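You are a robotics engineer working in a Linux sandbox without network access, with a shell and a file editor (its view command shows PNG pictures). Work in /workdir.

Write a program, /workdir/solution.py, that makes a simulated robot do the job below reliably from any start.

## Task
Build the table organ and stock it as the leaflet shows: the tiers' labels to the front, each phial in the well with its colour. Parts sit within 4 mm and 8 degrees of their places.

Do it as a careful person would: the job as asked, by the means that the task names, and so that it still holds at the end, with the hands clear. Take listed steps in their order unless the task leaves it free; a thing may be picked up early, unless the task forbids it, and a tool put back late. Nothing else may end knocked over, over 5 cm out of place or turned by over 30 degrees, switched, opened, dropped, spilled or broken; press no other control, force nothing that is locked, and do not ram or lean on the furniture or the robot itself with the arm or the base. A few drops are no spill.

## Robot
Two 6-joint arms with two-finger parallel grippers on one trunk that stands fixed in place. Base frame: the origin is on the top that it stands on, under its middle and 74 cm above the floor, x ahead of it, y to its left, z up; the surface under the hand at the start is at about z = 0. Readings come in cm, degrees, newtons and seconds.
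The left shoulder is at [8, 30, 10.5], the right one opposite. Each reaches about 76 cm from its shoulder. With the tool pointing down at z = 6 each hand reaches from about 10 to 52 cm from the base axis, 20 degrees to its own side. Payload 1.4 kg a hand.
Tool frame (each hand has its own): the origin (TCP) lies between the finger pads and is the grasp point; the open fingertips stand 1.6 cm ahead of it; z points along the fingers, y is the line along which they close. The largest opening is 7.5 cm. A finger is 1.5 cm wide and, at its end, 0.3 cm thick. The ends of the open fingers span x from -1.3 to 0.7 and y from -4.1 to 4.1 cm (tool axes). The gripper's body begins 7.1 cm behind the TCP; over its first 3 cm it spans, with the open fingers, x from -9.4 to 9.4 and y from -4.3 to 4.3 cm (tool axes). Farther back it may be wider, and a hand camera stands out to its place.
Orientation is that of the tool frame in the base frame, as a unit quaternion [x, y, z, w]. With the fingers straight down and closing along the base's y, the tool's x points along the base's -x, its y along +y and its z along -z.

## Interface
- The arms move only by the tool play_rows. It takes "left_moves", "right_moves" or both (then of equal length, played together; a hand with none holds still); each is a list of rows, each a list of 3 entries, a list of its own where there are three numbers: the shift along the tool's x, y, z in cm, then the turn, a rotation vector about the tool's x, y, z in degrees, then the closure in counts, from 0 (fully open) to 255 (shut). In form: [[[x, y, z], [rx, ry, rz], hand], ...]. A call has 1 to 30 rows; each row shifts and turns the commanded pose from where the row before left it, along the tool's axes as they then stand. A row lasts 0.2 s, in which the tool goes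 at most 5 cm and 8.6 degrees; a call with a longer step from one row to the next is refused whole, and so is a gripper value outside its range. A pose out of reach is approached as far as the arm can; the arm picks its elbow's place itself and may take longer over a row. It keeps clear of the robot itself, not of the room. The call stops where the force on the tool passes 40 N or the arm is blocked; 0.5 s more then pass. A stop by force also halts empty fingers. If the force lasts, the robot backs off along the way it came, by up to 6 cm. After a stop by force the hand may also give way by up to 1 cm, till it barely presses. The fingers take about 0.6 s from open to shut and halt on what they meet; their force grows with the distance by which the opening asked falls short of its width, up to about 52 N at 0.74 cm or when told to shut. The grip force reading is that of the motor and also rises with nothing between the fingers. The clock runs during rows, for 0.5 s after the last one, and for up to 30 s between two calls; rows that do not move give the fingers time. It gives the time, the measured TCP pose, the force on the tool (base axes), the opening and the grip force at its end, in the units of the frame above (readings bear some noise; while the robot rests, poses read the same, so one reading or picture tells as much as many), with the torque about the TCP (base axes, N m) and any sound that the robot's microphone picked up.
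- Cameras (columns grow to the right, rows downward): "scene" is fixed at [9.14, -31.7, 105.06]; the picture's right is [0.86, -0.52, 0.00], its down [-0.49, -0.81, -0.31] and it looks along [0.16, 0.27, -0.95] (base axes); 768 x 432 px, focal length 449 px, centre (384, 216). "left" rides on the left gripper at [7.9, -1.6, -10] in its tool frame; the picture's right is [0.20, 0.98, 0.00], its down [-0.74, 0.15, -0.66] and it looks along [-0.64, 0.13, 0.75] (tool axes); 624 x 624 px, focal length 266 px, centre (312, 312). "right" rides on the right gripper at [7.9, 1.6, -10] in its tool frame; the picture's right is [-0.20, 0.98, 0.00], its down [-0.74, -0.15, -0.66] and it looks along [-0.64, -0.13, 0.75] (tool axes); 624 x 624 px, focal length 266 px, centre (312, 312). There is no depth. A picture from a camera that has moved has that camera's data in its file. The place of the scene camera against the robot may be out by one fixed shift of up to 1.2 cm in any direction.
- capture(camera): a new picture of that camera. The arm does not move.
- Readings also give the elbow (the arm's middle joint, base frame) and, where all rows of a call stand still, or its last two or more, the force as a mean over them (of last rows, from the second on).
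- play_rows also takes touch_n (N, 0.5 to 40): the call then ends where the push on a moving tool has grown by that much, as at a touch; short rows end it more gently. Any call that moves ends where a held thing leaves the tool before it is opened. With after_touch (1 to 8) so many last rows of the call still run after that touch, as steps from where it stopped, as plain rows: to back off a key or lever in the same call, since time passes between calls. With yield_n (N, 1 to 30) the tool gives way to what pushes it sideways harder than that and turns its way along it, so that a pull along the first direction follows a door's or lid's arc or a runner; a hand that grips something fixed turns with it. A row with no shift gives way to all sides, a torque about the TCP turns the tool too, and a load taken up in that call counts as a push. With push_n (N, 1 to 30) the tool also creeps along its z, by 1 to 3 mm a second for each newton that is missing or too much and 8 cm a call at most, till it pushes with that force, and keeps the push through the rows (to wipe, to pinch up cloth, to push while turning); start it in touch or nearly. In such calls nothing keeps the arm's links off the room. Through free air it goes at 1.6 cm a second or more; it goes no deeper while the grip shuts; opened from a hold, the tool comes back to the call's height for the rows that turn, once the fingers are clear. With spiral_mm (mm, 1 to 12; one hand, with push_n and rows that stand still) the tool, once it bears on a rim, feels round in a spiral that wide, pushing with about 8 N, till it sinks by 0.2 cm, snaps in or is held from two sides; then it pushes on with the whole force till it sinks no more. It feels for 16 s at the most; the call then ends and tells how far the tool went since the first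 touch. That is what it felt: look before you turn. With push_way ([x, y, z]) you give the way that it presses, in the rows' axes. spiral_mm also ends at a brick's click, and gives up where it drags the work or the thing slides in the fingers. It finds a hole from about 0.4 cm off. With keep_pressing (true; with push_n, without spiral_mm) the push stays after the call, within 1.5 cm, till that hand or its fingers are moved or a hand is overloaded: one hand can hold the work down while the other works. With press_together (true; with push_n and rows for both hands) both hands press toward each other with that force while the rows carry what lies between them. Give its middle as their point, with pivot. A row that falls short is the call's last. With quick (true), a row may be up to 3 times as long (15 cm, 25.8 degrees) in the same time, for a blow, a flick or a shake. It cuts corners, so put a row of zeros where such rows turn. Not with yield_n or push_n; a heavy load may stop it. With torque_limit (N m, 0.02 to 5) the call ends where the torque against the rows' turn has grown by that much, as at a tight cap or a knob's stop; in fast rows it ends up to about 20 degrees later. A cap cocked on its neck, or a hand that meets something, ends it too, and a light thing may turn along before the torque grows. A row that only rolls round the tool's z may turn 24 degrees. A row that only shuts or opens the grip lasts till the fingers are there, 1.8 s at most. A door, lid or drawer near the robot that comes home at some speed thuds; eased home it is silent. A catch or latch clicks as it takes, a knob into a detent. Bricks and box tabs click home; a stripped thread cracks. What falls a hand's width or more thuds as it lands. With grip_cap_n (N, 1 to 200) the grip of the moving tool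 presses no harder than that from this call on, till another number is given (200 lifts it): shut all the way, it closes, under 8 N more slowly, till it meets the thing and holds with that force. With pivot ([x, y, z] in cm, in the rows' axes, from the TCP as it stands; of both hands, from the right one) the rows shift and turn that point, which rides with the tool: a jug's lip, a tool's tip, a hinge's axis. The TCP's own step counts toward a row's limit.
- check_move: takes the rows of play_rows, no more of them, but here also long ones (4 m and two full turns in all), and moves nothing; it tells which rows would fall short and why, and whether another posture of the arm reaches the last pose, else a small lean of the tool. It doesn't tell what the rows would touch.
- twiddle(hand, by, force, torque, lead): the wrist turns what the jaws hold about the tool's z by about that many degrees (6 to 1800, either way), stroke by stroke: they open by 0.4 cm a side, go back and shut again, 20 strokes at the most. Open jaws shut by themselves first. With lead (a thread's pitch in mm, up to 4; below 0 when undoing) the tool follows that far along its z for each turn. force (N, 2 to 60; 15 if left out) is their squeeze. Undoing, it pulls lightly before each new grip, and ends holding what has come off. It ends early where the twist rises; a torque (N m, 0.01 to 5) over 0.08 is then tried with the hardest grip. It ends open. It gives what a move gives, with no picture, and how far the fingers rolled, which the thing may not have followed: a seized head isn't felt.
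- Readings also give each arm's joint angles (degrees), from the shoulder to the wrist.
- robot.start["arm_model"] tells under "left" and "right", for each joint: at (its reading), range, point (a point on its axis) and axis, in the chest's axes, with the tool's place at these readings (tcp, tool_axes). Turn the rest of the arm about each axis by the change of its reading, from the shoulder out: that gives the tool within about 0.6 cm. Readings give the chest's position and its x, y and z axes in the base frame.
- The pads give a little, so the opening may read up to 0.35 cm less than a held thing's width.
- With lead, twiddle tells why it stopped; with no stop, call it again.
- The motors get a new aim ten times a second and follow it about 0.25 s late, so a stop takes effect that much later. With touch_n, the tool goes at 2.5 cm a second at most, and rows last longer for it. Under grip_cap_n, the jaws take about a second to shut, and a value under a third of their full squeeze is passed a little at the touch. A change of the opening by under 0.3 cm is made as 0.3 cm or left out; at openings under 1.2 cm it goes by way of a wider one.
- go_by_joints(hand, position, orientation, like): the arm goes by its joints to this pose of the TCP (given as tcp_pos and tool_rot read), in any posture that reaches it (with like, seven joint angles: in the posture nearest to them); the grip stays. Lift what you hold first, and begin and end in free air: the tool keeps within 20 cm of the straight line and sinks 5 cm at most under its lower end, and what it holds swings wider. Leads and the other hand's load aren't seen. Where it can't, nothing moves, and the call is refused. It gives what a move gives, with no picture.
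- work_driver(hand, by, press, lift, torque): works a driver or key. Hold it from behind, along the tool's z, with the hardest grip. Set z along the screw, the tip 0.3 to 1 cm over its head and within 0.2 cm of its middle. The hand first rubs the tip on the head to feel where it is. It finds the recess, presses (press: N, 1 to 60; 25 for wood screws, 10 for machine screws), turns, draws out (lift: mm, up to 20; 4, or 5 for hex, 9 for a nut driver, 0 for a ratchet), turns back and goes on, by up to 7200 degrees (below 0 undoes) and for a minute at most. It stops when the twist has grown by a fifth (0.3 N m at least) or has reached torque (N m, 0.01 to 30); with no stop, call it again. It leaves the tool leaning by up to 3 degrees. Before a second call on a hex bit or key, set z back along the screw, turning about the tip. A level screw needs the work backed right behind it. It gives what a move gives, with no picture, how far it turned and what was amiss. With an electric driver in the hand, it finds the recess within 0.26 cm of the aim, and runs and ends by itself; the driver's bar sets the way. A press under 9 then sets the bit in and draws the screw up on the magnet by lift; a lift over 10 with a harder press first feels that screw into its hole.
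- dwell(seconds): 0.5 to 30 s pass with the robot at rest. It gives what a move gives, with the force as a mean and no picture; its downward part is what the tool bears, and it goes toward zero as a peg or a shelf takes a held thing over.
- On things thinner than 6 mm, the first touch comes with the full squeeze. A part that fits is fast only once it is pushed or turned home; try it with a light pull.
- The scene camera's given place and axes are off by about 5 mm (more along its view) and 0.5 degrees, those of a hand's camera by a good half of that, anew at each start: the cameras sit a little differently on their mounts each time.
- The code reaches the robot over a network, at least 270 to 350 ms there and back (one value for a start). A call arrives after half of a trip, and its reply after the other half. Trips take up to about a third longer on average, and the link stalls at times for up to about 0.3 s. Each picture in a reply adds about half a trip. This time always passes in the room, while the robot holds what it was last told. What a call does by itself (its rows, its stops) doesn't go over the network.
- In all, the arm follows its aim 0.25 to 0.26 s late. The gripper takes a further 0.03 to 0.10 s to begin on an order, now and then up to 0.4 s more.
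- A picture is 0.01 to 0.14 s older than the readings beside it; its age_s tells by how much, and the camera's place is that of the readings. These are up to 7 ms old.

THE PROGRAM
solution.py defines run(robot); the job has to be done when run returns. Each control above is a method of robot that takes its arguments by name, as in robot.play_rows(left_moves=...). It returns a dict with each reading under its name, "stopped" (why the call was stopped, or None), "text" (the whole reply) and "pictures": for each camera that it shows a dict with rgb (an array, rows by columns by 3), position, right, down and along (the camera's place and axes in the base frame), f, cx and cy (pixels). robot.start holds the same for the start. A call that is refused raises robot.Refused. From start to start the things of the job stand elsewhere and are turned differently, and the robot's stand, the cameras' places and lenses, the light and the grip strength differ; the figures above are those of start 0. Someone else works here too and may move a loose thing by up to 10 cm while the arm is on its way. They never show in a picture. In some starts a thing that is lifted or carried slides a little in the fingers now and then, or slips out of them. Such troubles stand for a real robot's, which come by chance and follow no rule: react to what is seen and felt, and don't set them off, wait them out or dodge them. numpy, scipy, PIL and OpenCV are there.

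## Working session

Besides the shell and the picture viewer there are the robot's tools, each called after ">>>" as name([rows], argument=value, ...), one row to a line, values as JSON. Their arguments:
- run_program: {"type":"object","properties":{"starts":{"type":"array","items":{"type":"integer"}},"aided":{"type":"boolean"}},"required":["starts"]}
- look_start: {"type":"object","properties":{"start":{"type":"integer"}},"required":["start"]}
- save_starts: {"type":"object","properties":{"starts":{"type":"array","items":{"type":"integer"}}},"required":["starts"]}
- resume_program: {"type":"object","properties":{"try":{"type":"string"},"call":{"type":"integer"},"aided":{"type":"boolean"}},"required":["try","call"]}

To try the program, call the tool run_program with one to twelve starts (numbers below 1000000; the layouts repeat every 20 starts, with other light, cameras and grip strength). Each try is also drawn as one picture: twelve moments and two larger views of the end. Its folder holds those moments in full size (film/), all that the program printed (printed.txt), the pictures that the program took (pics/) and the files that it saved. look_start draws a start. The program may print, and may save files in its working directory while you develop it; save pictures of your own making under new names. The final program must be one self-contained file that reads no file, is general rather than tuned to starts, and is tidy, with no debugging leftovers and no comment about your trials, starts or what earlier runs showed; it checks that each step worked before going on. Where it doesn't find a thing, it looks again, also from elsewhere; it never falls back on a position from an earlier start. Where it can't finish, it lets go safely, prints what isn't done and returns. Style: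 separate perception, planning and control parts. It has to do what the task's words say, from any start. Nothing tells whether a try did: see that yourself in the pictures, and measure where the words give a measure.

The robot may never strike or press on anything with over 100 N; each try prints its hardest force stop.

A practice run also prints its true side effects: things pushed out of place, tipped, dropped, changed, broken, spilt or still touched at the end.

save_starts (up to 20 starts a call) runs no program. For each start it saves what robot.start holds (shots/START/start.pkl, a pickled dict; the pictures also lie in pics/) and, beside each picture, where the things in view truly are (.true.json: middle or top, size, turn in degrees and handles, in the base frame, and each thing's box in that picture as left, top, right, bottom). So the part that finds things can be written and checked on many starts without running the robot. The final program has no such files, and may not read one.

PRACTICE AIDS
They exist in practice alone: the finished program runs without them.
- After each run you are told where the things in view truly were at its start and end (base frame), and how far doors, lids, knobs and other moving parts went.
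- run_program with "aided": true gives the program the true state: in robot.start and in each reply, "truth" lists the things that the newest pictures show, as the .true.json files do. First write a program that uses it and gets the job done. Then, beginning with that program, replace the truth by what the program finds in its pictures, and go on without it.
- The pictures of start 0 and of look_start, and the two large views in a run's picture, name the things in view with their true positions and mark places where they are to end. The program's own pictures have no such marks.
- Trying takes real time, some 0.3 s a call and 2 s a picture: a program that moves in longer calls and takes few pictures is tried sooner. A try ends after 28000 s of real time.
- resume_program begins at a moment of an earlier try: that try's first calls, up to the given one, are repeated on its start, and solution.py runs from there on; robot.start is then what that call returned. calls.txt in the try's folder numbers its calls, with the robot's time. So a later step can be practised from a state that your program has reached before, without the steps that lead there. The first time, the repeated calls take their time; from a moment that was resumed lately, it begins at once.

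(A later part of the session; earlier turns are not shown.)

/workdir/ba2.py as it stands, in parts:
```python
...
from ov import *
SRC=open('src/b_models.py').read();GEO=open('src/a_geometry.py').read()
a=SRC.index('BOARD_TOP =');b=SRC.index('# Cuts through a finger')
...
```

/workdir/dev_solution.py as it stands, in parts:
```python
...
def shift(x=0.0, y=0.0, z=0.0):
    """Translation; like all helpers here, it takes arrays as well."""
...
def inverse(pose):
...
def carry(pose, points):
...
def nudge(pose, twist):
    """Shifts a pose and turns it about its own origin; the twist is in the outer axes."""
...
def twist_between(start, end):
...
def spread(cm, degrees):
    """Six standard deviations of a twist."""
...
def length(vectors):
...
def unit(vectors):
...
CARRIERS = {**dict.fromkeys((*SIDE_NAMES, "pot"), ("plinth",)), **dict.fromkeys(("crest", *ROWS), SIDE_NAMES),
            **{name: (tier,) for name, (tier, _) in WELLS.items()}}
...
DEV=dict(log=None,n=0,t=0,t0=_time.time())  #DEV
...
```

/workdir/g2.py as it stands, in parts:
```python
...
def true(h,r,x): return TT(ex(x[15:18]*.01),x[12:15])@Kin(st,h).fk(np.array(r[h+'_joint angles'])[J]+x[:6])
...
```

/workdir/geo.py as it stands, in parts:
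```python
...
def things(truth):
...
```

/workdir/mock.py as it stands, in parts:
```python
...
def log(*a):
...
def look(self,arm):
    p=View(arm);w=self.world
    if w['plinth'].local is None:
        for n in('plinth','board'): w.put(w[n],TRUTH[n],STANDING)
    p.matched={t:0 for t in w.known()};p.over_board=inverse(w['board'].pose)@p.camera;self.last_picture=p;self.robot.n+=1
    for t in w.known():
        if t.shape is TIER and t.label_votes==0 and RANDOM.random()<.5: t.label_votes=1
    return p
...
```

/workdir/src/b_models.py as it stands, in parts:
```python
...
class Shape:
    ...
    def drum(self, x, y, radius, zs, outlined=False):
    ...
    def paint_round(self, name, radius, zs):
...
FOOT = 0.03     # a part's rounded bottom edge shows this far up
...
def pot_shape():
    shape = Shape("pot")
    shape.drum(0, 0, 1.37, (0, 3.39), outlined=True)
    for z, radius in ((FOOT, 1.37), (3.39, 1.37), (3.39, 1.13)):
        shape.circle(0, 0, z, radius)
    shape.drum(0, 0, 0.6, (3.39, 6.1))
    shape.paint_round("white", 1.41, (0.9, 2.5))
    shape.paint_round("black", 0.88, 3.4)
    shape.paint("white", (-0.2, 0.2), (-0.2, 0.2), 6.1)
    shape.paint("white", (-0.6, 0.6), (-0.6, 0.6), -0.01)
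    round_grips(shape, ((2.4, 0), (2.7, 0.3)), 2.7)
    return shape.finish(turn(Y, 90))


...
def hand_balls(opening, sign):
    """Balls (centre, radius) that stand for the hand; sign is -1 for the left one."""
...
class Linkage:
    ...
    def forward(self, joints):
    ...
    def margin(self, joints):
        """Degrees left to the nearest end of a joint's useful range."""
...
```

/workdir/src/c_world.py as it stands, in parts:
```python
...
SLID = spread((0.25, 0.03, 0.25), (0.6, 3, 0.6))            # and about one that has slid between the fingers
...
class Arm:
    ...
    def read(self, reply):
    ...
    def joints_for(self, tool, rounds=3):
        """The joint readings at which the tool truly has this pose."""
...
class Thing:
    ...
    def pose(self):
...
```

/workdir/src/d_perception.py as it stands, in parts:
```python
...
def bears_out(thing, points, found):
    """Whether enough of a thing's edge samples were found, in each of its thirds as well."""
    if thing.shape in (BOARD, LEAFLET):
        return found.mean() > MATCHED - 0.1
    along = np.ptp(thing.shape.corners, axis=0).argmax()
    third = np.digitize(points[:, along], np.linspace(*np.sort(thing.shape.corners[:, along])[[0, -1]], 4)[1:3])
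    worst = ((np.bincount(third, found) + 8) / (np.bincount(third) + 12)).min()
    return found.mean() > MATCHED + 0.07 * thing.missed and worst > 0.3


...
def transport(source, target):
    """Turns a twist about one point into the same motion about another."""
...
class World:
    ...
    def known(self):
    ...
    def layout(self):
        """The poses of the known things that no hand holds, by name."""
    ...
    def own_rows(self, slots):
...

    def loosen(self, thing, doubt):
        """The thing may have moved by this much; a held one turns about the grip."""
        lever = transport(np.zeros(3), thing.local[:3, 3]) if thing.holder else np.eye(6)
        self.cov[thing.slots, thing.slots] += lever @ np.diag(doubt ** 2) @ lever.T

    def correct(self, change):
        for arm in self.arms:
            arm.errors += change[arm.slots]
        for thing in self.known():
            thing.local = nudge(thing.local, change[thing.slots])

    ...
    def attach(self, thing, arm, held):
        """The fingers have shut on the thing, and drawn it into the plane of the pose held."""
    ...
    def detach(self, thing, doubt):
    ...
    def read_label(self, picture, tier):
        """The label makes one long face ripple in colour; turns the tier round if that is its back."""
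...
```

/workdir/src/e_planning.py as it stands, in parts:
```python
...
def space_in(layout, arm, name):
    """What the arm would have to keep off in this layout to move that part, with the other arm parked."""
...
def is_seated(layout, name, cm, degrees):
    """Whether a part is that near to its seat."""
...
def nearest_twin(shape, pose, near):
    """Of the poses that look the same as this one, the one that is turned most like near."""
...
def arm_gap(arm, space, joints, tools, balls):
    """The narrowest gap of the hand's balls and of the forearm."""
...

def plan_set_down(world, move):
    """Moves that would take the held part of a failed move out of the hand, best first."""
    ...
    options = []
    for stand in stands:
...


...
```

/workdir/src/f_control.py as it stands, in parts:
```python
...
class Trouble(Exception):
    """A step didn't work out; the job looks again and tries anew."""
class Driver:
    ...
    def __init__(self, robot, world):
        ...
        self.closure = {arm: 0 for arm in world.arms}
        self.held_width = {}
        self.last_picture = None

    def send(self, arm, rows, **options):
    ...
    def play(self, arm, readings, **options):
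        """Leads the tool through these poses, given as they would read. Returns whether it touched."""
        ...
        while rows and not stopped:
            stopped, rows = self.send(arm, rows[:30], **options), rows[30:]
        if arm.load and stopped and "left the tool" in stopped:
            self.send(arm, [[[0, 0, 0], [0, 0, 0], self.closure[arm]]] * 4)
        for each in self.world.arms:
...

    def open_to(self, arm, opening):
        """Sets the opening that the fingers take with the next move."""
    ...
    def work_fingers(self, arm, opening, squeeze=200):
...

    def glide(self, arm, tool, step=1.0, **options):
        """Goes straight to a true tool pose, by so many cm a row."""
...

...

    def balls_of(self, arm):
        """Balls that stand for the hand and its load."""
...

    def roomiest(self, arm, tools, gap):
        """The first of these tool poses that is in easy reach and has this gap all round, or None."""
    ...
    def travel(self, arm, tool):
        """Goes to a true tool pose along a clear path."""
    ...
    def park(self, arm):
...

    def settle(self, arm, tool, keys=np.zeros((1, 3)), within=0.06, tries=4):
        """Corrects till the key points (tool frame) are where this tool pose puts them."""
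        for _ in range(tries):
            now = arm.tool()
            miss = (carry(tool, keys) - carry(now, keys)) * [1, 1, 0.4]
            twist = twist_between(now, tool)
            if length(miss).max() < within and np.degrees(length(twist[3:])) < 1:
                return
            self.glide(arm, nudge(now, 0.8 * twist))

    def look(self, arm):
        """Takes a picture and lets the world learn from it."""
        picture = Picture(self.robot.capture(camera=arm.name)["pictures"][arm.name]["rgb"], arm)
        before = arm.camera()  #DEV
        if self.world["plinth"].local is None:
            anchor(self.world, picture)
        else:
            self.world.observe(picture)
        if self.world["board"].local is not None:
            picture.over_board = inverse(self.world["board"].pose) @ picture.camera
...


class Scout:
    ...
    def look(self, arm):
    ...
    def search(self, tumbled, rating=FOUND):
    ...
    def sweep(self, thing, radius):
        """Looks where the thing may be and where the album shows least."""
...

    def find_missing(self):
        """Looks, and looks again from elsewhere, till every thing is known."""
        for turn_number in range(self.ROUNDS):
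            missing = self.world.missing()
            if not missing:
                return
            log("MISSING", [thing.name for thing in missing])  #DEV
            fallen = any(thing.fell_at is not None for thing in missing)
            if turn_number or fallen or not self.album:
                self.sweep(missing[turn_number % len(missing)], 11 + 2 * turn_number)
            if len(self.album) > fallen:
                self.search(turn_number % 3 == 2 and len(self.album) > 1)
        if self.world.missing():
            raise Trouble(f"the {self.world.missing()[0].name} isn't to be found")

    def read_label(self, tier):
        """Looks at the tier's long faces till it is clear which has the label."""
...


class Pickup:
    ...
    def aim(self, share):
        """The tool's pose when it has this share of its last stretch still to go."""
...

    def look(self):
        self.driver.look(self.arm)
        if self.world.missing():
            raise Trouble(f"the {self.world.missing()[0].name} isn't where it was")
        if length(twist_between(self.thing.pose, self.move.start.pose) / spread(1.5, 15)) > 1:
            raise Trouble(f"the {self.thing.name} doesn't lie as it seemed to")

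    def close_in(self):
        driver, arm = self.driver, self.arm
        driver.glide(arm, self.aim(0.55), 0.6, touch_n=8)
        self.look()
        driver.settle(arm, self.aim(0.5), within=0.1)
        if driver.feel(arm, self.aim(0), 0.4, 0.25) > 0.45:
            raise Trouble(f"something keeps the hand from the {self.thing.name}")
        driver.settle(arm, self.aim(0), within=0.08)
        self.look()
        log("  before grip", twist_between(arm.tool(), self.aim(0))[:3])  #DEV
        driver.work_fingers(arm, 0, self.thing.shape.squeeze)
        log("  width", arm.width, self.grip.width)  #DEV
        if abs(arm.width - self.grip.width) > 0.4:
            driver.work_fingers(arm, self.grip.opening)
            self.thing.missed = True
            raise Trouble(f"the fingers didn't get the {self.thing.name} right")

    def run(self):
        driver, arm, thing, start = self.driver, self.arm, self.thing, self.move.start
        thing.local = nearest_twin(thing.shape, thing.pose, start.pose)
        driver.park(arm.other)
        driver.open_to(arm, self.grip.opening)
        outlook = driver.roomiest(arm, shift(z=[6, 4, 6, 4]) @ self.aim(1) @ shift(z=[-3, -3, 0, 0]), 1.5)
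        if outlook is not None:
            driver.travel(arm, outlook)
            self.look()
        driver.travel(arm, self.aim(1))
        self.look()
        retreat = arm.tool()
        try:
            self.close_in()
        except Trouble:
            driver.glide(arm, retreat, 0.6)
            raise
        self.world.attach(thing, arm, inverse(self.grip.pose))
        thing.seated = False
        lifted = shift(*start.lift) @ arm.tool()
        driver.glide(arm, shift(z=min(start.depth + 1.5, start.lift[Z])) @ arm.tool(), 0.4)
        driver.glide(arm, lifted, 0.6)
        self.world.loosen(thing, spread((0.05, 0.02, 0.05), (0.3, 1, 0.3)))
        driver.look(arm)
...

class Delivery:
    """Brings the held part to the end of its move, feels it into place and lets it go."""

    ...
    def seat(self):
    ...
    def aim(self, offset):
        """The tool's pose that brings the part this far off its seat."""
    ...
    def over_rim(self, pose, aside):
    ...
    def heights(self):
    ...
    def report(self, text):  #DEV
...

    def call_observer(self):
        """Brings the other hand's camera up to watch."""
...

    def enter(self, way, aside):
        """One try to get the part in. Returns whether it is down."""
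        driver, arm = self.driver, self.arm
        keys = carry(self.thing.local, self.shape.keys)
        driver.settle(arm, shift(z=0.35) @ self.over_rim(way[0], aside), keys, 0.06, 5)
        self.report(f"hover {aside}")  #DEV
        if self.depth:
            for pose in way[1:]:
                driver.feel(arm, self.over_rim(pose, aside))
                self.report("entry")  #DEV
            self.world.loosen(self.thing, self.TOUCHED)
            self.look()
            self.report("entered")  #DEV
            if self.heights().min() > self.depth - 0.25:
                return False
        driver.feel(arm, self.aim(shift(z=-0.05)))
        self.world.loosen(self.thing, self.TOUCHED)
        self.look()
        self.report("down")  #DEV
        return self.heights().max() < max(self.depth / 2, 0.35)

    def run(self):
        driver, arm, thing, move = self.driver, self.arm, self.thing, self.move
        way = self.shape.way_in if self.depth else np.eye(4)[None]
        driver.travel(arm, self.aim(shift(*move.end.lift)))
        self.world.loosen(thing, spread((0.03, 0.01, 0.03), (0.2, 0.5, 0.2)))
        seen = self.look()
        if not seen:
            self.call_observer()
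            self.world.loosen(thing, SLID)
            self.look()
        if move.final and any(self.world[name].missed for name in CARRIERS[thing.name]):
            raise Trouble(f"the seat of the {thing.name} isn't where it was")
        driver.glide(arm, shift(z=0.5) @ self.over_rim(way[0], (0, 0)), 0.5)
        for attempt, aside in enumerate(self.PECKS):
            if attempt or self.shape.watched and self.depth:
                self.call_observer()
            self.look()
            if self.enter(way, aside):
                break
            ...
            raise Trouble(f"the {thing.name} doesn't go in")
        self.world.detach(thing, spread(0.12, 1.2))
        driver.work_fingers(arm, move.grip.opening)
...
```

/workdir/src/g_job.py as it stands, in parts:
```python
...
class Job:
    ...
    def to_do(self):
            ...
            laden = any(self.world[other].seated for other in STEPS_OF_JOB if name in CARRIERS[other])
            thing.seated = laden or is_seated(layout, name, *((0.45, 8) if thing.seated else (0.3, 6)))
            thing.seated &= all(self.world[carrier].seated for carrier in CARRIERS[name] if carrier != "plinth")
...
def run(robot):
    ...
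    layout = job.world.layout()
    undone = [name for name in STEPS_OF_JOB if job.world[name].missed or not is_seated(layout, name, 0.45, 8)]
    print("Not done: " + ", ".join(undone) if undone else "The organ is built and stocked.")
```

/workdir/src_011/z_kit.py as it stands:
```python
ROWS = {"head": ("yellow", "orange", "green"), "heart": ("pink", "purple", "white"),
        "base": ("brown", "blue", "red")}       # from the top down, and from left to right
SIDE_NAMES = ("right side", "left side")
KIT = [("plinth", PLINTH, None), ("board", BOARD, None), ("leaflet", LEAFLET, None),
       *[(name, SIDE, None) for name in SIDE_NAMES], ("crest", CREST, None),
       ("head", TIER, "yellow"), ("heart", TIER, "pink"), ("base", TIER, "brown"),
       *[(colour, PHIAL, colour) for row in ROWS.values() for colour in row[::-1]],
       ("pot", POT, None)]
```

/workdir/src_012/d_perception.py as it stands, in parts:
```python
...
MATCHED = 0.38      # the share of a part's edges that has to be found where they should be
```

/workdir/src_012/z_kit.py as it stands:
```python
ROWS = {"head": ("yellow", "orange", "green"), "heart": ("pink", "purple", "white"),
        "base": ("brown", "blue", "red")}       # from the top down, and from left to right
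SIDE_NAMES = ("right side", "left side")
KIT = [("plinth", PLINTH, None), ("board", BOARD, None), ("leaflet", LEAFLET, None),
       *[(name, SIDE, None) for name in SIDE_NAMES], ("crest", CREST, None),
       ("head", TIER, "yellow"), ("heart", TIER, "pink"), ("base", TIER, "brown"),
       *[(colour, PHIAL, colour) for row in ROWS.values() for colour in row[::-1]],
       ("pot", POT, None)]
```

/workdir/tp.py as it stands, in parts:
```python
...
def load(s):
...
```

```bash
cd /workdir; python - <<'E'
import json
for t in json.load(open('shots/0/pics/000_scene.true.json'))['things']: print(t['name'],t['size'],end='; ')
p='src/d_perception.py';s=open(p).read()
s=s.replace("and worst > 0.3","and worst > MATCHED - 0.08")
a=s.index("    def loosen(self, thing, doubt):");b=s.index("    def correct(self, change):")
s=s[:b]+'''    def jolt(self, things, doubt):
        """The things may have been pushed about as one."""
        levers = sum(self.own_rows(thing.slots).T @ transport(things[0].pose[:3, 3], thing.pose[:3, 3])
                     for thing in things)
        self.cov += levers @ np.diag(doubt ** 2) @ levers.T

'''+s[b:]
open(p,'w').write(s)

p='src/b_models.py';s=open(p).read()
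s=s.replace("shape.drum(0, 0, 1.37, (0, 3.39), outlined=True)","shape.drum(0, 0, 1.4, (0, 3.39), outlined=True)").replace("((FOOT, 1.37), (3.39, 1.37), (3.39, 1.13))","((FOOT, 1.4), (3.39, 1.4), (3.39, 1.15))").replace('shape.paint_round("white", 1.41,','shape.paint_round("white", 1.43,')
open(p,'w').write(s)

p='src/f_control.py';s=open(p).read()
s=s.replace('''        self.held_width = {}
''','''        self.aimed = {arm: arm.reading for arm in world.arms}   # the commanded poses
        self.held_width = {}
''')
s=s.replace('''            stopped, rows = self.send(arm, rows[:30], **options), rows[30:]
''','''            stopped, rows = self.send(arm, rows[:30], **options), rows[30:]
        self.aimed[arm] = arm.reading if stopped else self.aimed[arm] @ inverse(poses[0]) @ poses[-1]
''')
a=s.index("    def glide(self, arm, tool, step=1.0, **options):");b=s.index("    def balls_of(self, arm):")
s=s[:a]+'''    def go_straight(self, arm, reading, step, **options):
        twist = twist_between(arm.reading, reading)
        rows = 1 + int(max(length(twist[:3]) / step, length(twist[3:]) / 0.07))
        return self.play(arm, nudge(arm.reading, np.arange(1, rows + 1)[:, None] / rows * twist), **options)

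    def glide(self, arm, tool, step=1.0, **options):
        """Goes straight to a true tool pose, by so many cm a row."""
        return self.go_straight(arm, arm.linkage.forward(arm.joints_for(tool)), step, **options)

    def back_off(self, arm, aimed):
        """Returns to an earlier commanded pose, which also ends any push."""
        self.go_straight(arm, arm.reading @ inverse(self.aimed[arm]) @ aimed, 0.4)

    def feel(self, arm, tool, step=0.1, within=0.08):
        """Creeps toward a true tool pose, with a few light pushes where something is in the way.

        Returns how far it has remained short.
        """
        way, pushed = unit(twist_between(arm.tool(), tool)[:3]), 0
        for _ in range(3):
            touched = self.glide(arm, tool, step, touch_n=8)
            short = twist_between(arm.tool(), tool)[:3] @ way
            pushed = short if touched else pushed + short
            if not touched and short < within:
                break
            log("    push", touched, twist_between(arm.tool(), tool)[:3], arm.force)  #DEV
            if not touched and pushed > 0.6:
                break
        return short

'''+s[b:]
a=s.index("    def settle(self, arm, tool,");b=s.index("    def look(self, arm):\n        \"\"\"Takes")
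s=s[:a]+'''    def settle(self, arm, tool, keys=np.zeros((1, 3)), within=0.06, tries=4):
        """Corrects till the key points (tool frame) are where this tool pose puts them.

        Returns False if something holds the hand off.
        """
        before = np.inf
        for _ in range(tries):
            now = arm.tool()
            miss, twist = carry(tool, keys) - carry(now, keys), twist_between(now, tool)
            if length(miss * [1, 1, 0.4]).max() < within and np.degrees(length(twist[3:])) < 1:
                break
            if length(twist[:3]) > max(0.35, 0.7 * before):
                log("    held off", twist[:3], arm.force)  #DEV
                return False
            before = length(twist[:3])
            self.glide(arm, nudge(now, 0.8 * twist))
        return True

'''+s[b:]
a=s.index("    def find_missing(self):");b=s.index("    def read_label(self, tier):")
s=s[:a]+'''    def find_missing(self):
        """Looks, and looks again from elsewhere, till every thing is known."""
        for turn_number in range(self.ROUNDS):
            missing = self.world.missing()
            if not missing:
                return
            log("MISSING", [thing.name for thing in missing])  #DEV
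            self.sweep(missing[turn_number % len(missing)], 11 + 2 * turn_number)
            if len(self.album) > 1:
                self.search(turn_number % 3 == 2)
        if self.world.missing():
            raise Trouble(f"the {self.world.missing()[0].name} isn't to be found")

'''+s[b:]
a=s.index("    def close_in(self):");b=s.index("class Delivery:")
s=s[:a]+'''    def close_in(self):
        driver, arm = self.driver, self.arm
        driver.glide(arm, self.aim(0.55), 0.6, touch_n=8)
        self.look()
        if not (driver.settle(arm, self.aim(0.5), within=0.1) and driver.feel(arm, self.aim(0), 0.4, 0.25) < 0.45
                and driver.settle(arm, self.aim(0), within=0.08)):
            raise Trouble(f"something keeps the hand from the {self.thing.name}")
        self.look()
        log("  before grip", twist_between(arm.tool(), self.aim(0))[:3])  #DEV
        driver.work_fingers(arm, 0, self.thing.shape.squeeze)
        log("  width", arm.width, self.grip.width)  #DEV
        if abs(arm.width - self.grip.width) > 0.4:
            driver.work_fingers(arm, self.grip.opening)
            self.thing.missed = True
            raise Trouble(f"the fingers didn't get the {self.thing.name} right")

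    def run(self):
        driver, arm, thing, start = self.driver, self.arm, self.thing, self.move.start
        thing.local = nearest_twin(thing.shape, thing.pose, start.pose)
        driver.park(arm.other)
        driver.open_to(arm, self.grip.opening)
        outlook = driver.roomiest(arm, shift(z=[6, 4, 6, 4]) @ self.aim(1) @ shift(z=[-3, -3, 0, 0]), 1.5)
        if outlook is not None:
            driver.travel(arm, outlook)
            self.look()
        driver.travel(arm, self.aim(1))
        self.look()
        retreat = driver.aimed[arm]
        try:
            self.close_in()
        except Trouble:
            driver.back_off(arm, retreat)
            raise
        self.world.attach(thing, arm, inverse(self.grip.pose))
        thing.seated = False
        gripped, lifted = thing.local, shift(*start.lift) @ arm.tool()
        driver.glide(arm, shift(z=min(start.depth + 1.5, start.lift[Z])) @ arm.tool(), 0.4)
        driver.glide(arm, lifted, 0.6)
        self.world.loosen(thing, spread((0.05, 0.02, 0.05), (0.3, 1, 0.3)))
        driver.look(arm)
        miss = twist_between(inverse(self.grip.pose), thing.local)  #DEV
        log("  in hand", miss[:3], np.degrees(miss[3:]), arm.width)  #DEV
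        if length(twist_between(inverse(gripped), inverse(thing.local)) / spread(0.9, 12)) > 1:
            raise Trouble(f"the {thing.name} has slid in the fingers")


'''+s[b:]
a=s.index("    def look(self):\n        \"\"\"Returns whether the part");b=s.index("    def call_observer(self):")
s=s[:a]+'''    def look(self):
        """Returns whether the part was seen where it is believed to be."""
        return any([self.thing in self.driver.look(arm).matched for arm in self.eyes])

    def look_after_touch(self, hard):
        """A touch may have shifted the part in the grip, its carriers in their seats, and the whole organ."""
        world = self.world
        world.loosen(self.thing, self.TOUCHED)
        if self.move.final:
            organ = [world["plinth"], *(thing for thing in world.known() if thing.seated)]
            world.jolt(organ, spread((1, 1, 0), (0, 0, 4)) * (0.15 if hard else 0.02))
            for name in CARRIERS[self.thing.name]:
                world.loosen(world[name], spread((0.02, 0.02, 0), 0.05))
        self.look()

    def check(self):
        """Looks whether the part and its seat are as they should be, with the other camera if need be."""
        world, thing = self.world, self.thing
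        held = thing.local
        if not self.look() or length(twist_between(inverse(held), inverse(thing.local)) / spread(0.6, 6)) > 1:
            self.call_observer()
            world.loosen(thing, SLID)
            self.look()
        if self.move.final and any(world[name].missed for name in CARRIERS[thing.name]):
            raise Trouble(f"the seat of the {thing.name} isn't where it was")
        if not can_deliver(world, self.move._replace(end=self.move.end._replace(pose=self.seat()))):
            raise Trouble(f"the {thing.name} can't be put in as it is held now")

'''+s[b:]
a=s.index("    def enter(self, way, aside):");b=s.index("        self.world.detach(thing")
s=s[:a]+'''    def enter(self, way, aside):
        """One try to get the part in. Returns whether it is down."""
        driver, arm = self.driver, self.arm
        keys = carry(self.thing.local, self.shape.keys)
        if not driver.settle(arm, shift(z=0.35) @ self.over_rim(way[0], aside), keys, 0.06, 5):
            return False
        self.report(f"hover {aside}")  #DEV
        if self.depth:
            free = all(driver.feel(arm, self.over_rim(pose, aside)) < 0.45 for pose in way[1:])
            self.report("entry")  #DEV
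            self.look_after_touch(not free)
            self.report("entered")  #DEV
            if not free or self.heights().min() > self.depth - 0.25:
                return False
        free = driver.feel(arm, self.aim(shift(z=-0.05))) < 0.45
        self.look_after_touch(not free)
        self.report("down")  #DEV
        return self.heights().max() < max(self.depth / 2, 0.35)

    def run(self):
        driver, arm, thing, move = self.driver, self.arm, self.thing, self.move
        way = self.shape.way_in if self.depth else np.eye(4)[None]
        driver.travel(arm, self.aim(shift(*move.end.lift)))
        self.world.loosen(thing, spread((0.03, 0.01, 0.03), (0.2, 0.5, 0.2)))
        self.check()
        driver.glide(arm, shift(z=0.6) @ self.over_rim(way[0], (0, 0)), 0.5)
        for attempt, aside in enumerate(self.PECKS):
            if attempt or self.shape.watched and self.depth:
                self.call_observer()
            self.check()
            if self.heights().min() < self.depth + 0.1:
                driver.glide(arm, shift(z=self.depth + 0.6 - self.heights().min()) @ arm.tool(), 0.3)
            retreat = driver.aimed[arm]
            if self.enter(way, aside):
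                break
            driver.back_off(arm, retreat)
        else:
            raise Trouble(f"the {thing.name} doesn't go in")
'''+s[b:]
s=s.replace("self.world.detach(thing, spread(0.12, 1.2))","self.world.detach(thing, spread((0.12, 0.12, 0.06), 1.2))")
open(p,'w').write(s)

p='src/e_planning.py';s=open(p).read()
s=s.replace('''def plan_set_down(world, move):''','''def can_deliver(world, move):
    """Whether the hand reaches the end of its move, and is clear there, with the part as it is held now."""
    thing, arm = move.thing, move.arm
    tool = move.end.pose @ inverse(thing.local)
    joints = arm.joints_for(tool)
    balls = hand_balls(move.grip.opening, arm.sign)
    gap = arm_gap(arm, space_in(world.layout(), arm, thing.name), joints, tool, balls[balls[:, Z] < -1])
    return arm.linkage.margin(joints) > -1 and gap > 0


def plan_set_down(world, move):''')
open(p,'w').write(s)
p='src/g_job.py';s=open(p).read()
s=s.replace("is_seated(layout, name, *((0.45, 8) if thing.seated else (0.3, 6)))","is_seated(layout, name, *((0.5, 8) if thing.seated else (0.4, 6)))")
s=s.replace("not is_seated(layout, name, 0.45, 8)","not is_seated(layout, name, 0.5, 8)")
open(p,'w').write(s)
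s=open('mock.py').read()
s=s.replace("p.matched={t:0 for t in w.known()}","p.matched={t:.7 for t in w.known()}")
open('mock.py','w').write(s)
E
./build.sh; export OMP_NUM_THREADS=1; (python mock.py drop=0.15 v=1 0 > /tmp/m1.txt 2>&1 & python mock.py 11 8 > /tmp/m2.txt 2>&1; wait); cat /tmp/m1.txt /tmp/m2.txt | cut -c1-150 | uniq -c
```

```text
stepped organ side [1.0, 17.0, 15.0]; stepped organ side [1.0, 17.0, 15.0]; organ crest board [20.8, 1.4, 4.4]; base note tier [20.0, 4.6, 1.7]; brown capped phial [2.7, 2.7, 6.0]; blue capped phial [2.7, 2.7, 6.0]; red capped phial [2.7, 2.7, 6.0]; heart note tier [20.0, 4.6, 1.7]; pink capped phial [2.7, 2.7, 6.0]; purple capped phial [2.7, 2.7, 6.0]; white capped phial [2.7, 2.7, 6.0]; head note tier [20.0, 4.6, 1.7]; yellow capped phial [2.7, 2.7, 6.0]; orange capped phial [2.7, 2.7, 6.0]; green capped phial [2.7, 2.7, 6.0]; china blotter pot [2.8, 2.8, 6.1];       1 == 0 Stopped: there is no way to move the crest
      1 Not done: crest, head tier, heart tier, base tier, green phial, orange phial, yellow phial, white phial, purple phial, pink phial, red phial, blue phi
      1   cpu 2s sim 142s calls 96 gap 0.54
      1     MOVE right side right 0.94 final tilt 45 t=33
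      1     MOVE left side left 0.94 final tilt 35 t=69
      1     MOVE crest right 0.72 final tilt 45 t=106
      1     DROP crest [ 43.31 -11.86   3.46] [-1.  0.  0.]
      1     TROUBLE the crest slipped out of the hand
      2     MISSING ['crest']
      9     TROUBLE there is no way to move the crest
      1 == 11 The organ is built and stocked.
      1   cpu 16s sim 732s calls 513 gap 0.32
      1     MOVE crest right 0.72 [ 34.57 -58.19   0.  ] tilt 30 t=33
      1     MOVE pot left 2.7 [23.99 41.11  1.4 ] tilt 110 t=622
      1     MOVE pot left 2.7 [44.5  29.37  1.2 ] tilt 55 t=653
      1 not in truth red phial [25.  16.   1.2]
      1 == 8 The organ is built and stocked.
      1   cpu 13s sim 710s calls 507 gap 0.19
      1     MOVE heart tier right 4.55 [ 37.31 -29.93   1.2 ] tilt 10 t=190
      1     MOVE pot left 2.7 [25.57 23.21  2.6 ] tilt 100 t=607
      1     MOVE pot left 2.7 [43.9  28.08  1.2 ] tilt 55 t=637
```

```bash
cd /workdir && ls && wc -l src/*.py && cat build.sh
```

```text
G.json
an.py
ba.py
ba2.py
build.sh
cl.py
cs.py
d1.py
dev_solution.py
g1.py
g2.py
g3.py
geo.py
ke.py
ke2.py
lb.py
lf.py
lg.sh
lib0.py
m.py
mock.py
ov.py
peek.py
pics
pq.py
pq2.py
q.py
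rl.py
runs
shots
solution.py
src
src_011
src_012
start0
sv.py
t1.py
ta.py
tab.py
tb.py
tf.py
tp.py
tq.py
tr.py
ts.py
tt.py
v
vw.py
    98 src/a_geometry.py
   460 src/b_models.py
    87 src/c_world.py
   532 src/d_perception.py
   227 src/d_search.py
    27 src/dev_log.py
    11 src/dev_truth.py
   353 src/e_planning.py
   425 src/f_control.py
   121 src/g_job.py
    13 src/z_kit.py
  2354 total
#!/bin/bash
# build.sh [final | RUNPREFIX CALL]
cd /workdir/src
cat a_geometry.py b_models.py z_kit.py dev_log.py c_world.py d_perception.py $(ls d_search.py 2>/dev/null) e_planning.py f_control.py g_job.py > ../dev_solution.py
cd ..
if [ "$1" = final ]; then grep -v '#DEV' dev_solution.py > solution.py; else cp dev_solution.py solution.py; fi
if [ -n "$2" ]; then python -c "
import glob;f=glob.glob('runs/$1*/state_$2.pkl')[0];open('solution.py','a').write('\nDEV_N=$2\nDEV_STATE='+repr(open(f,'rb').read())+'\n');print(f)"; fi
python -c "import solution"
```

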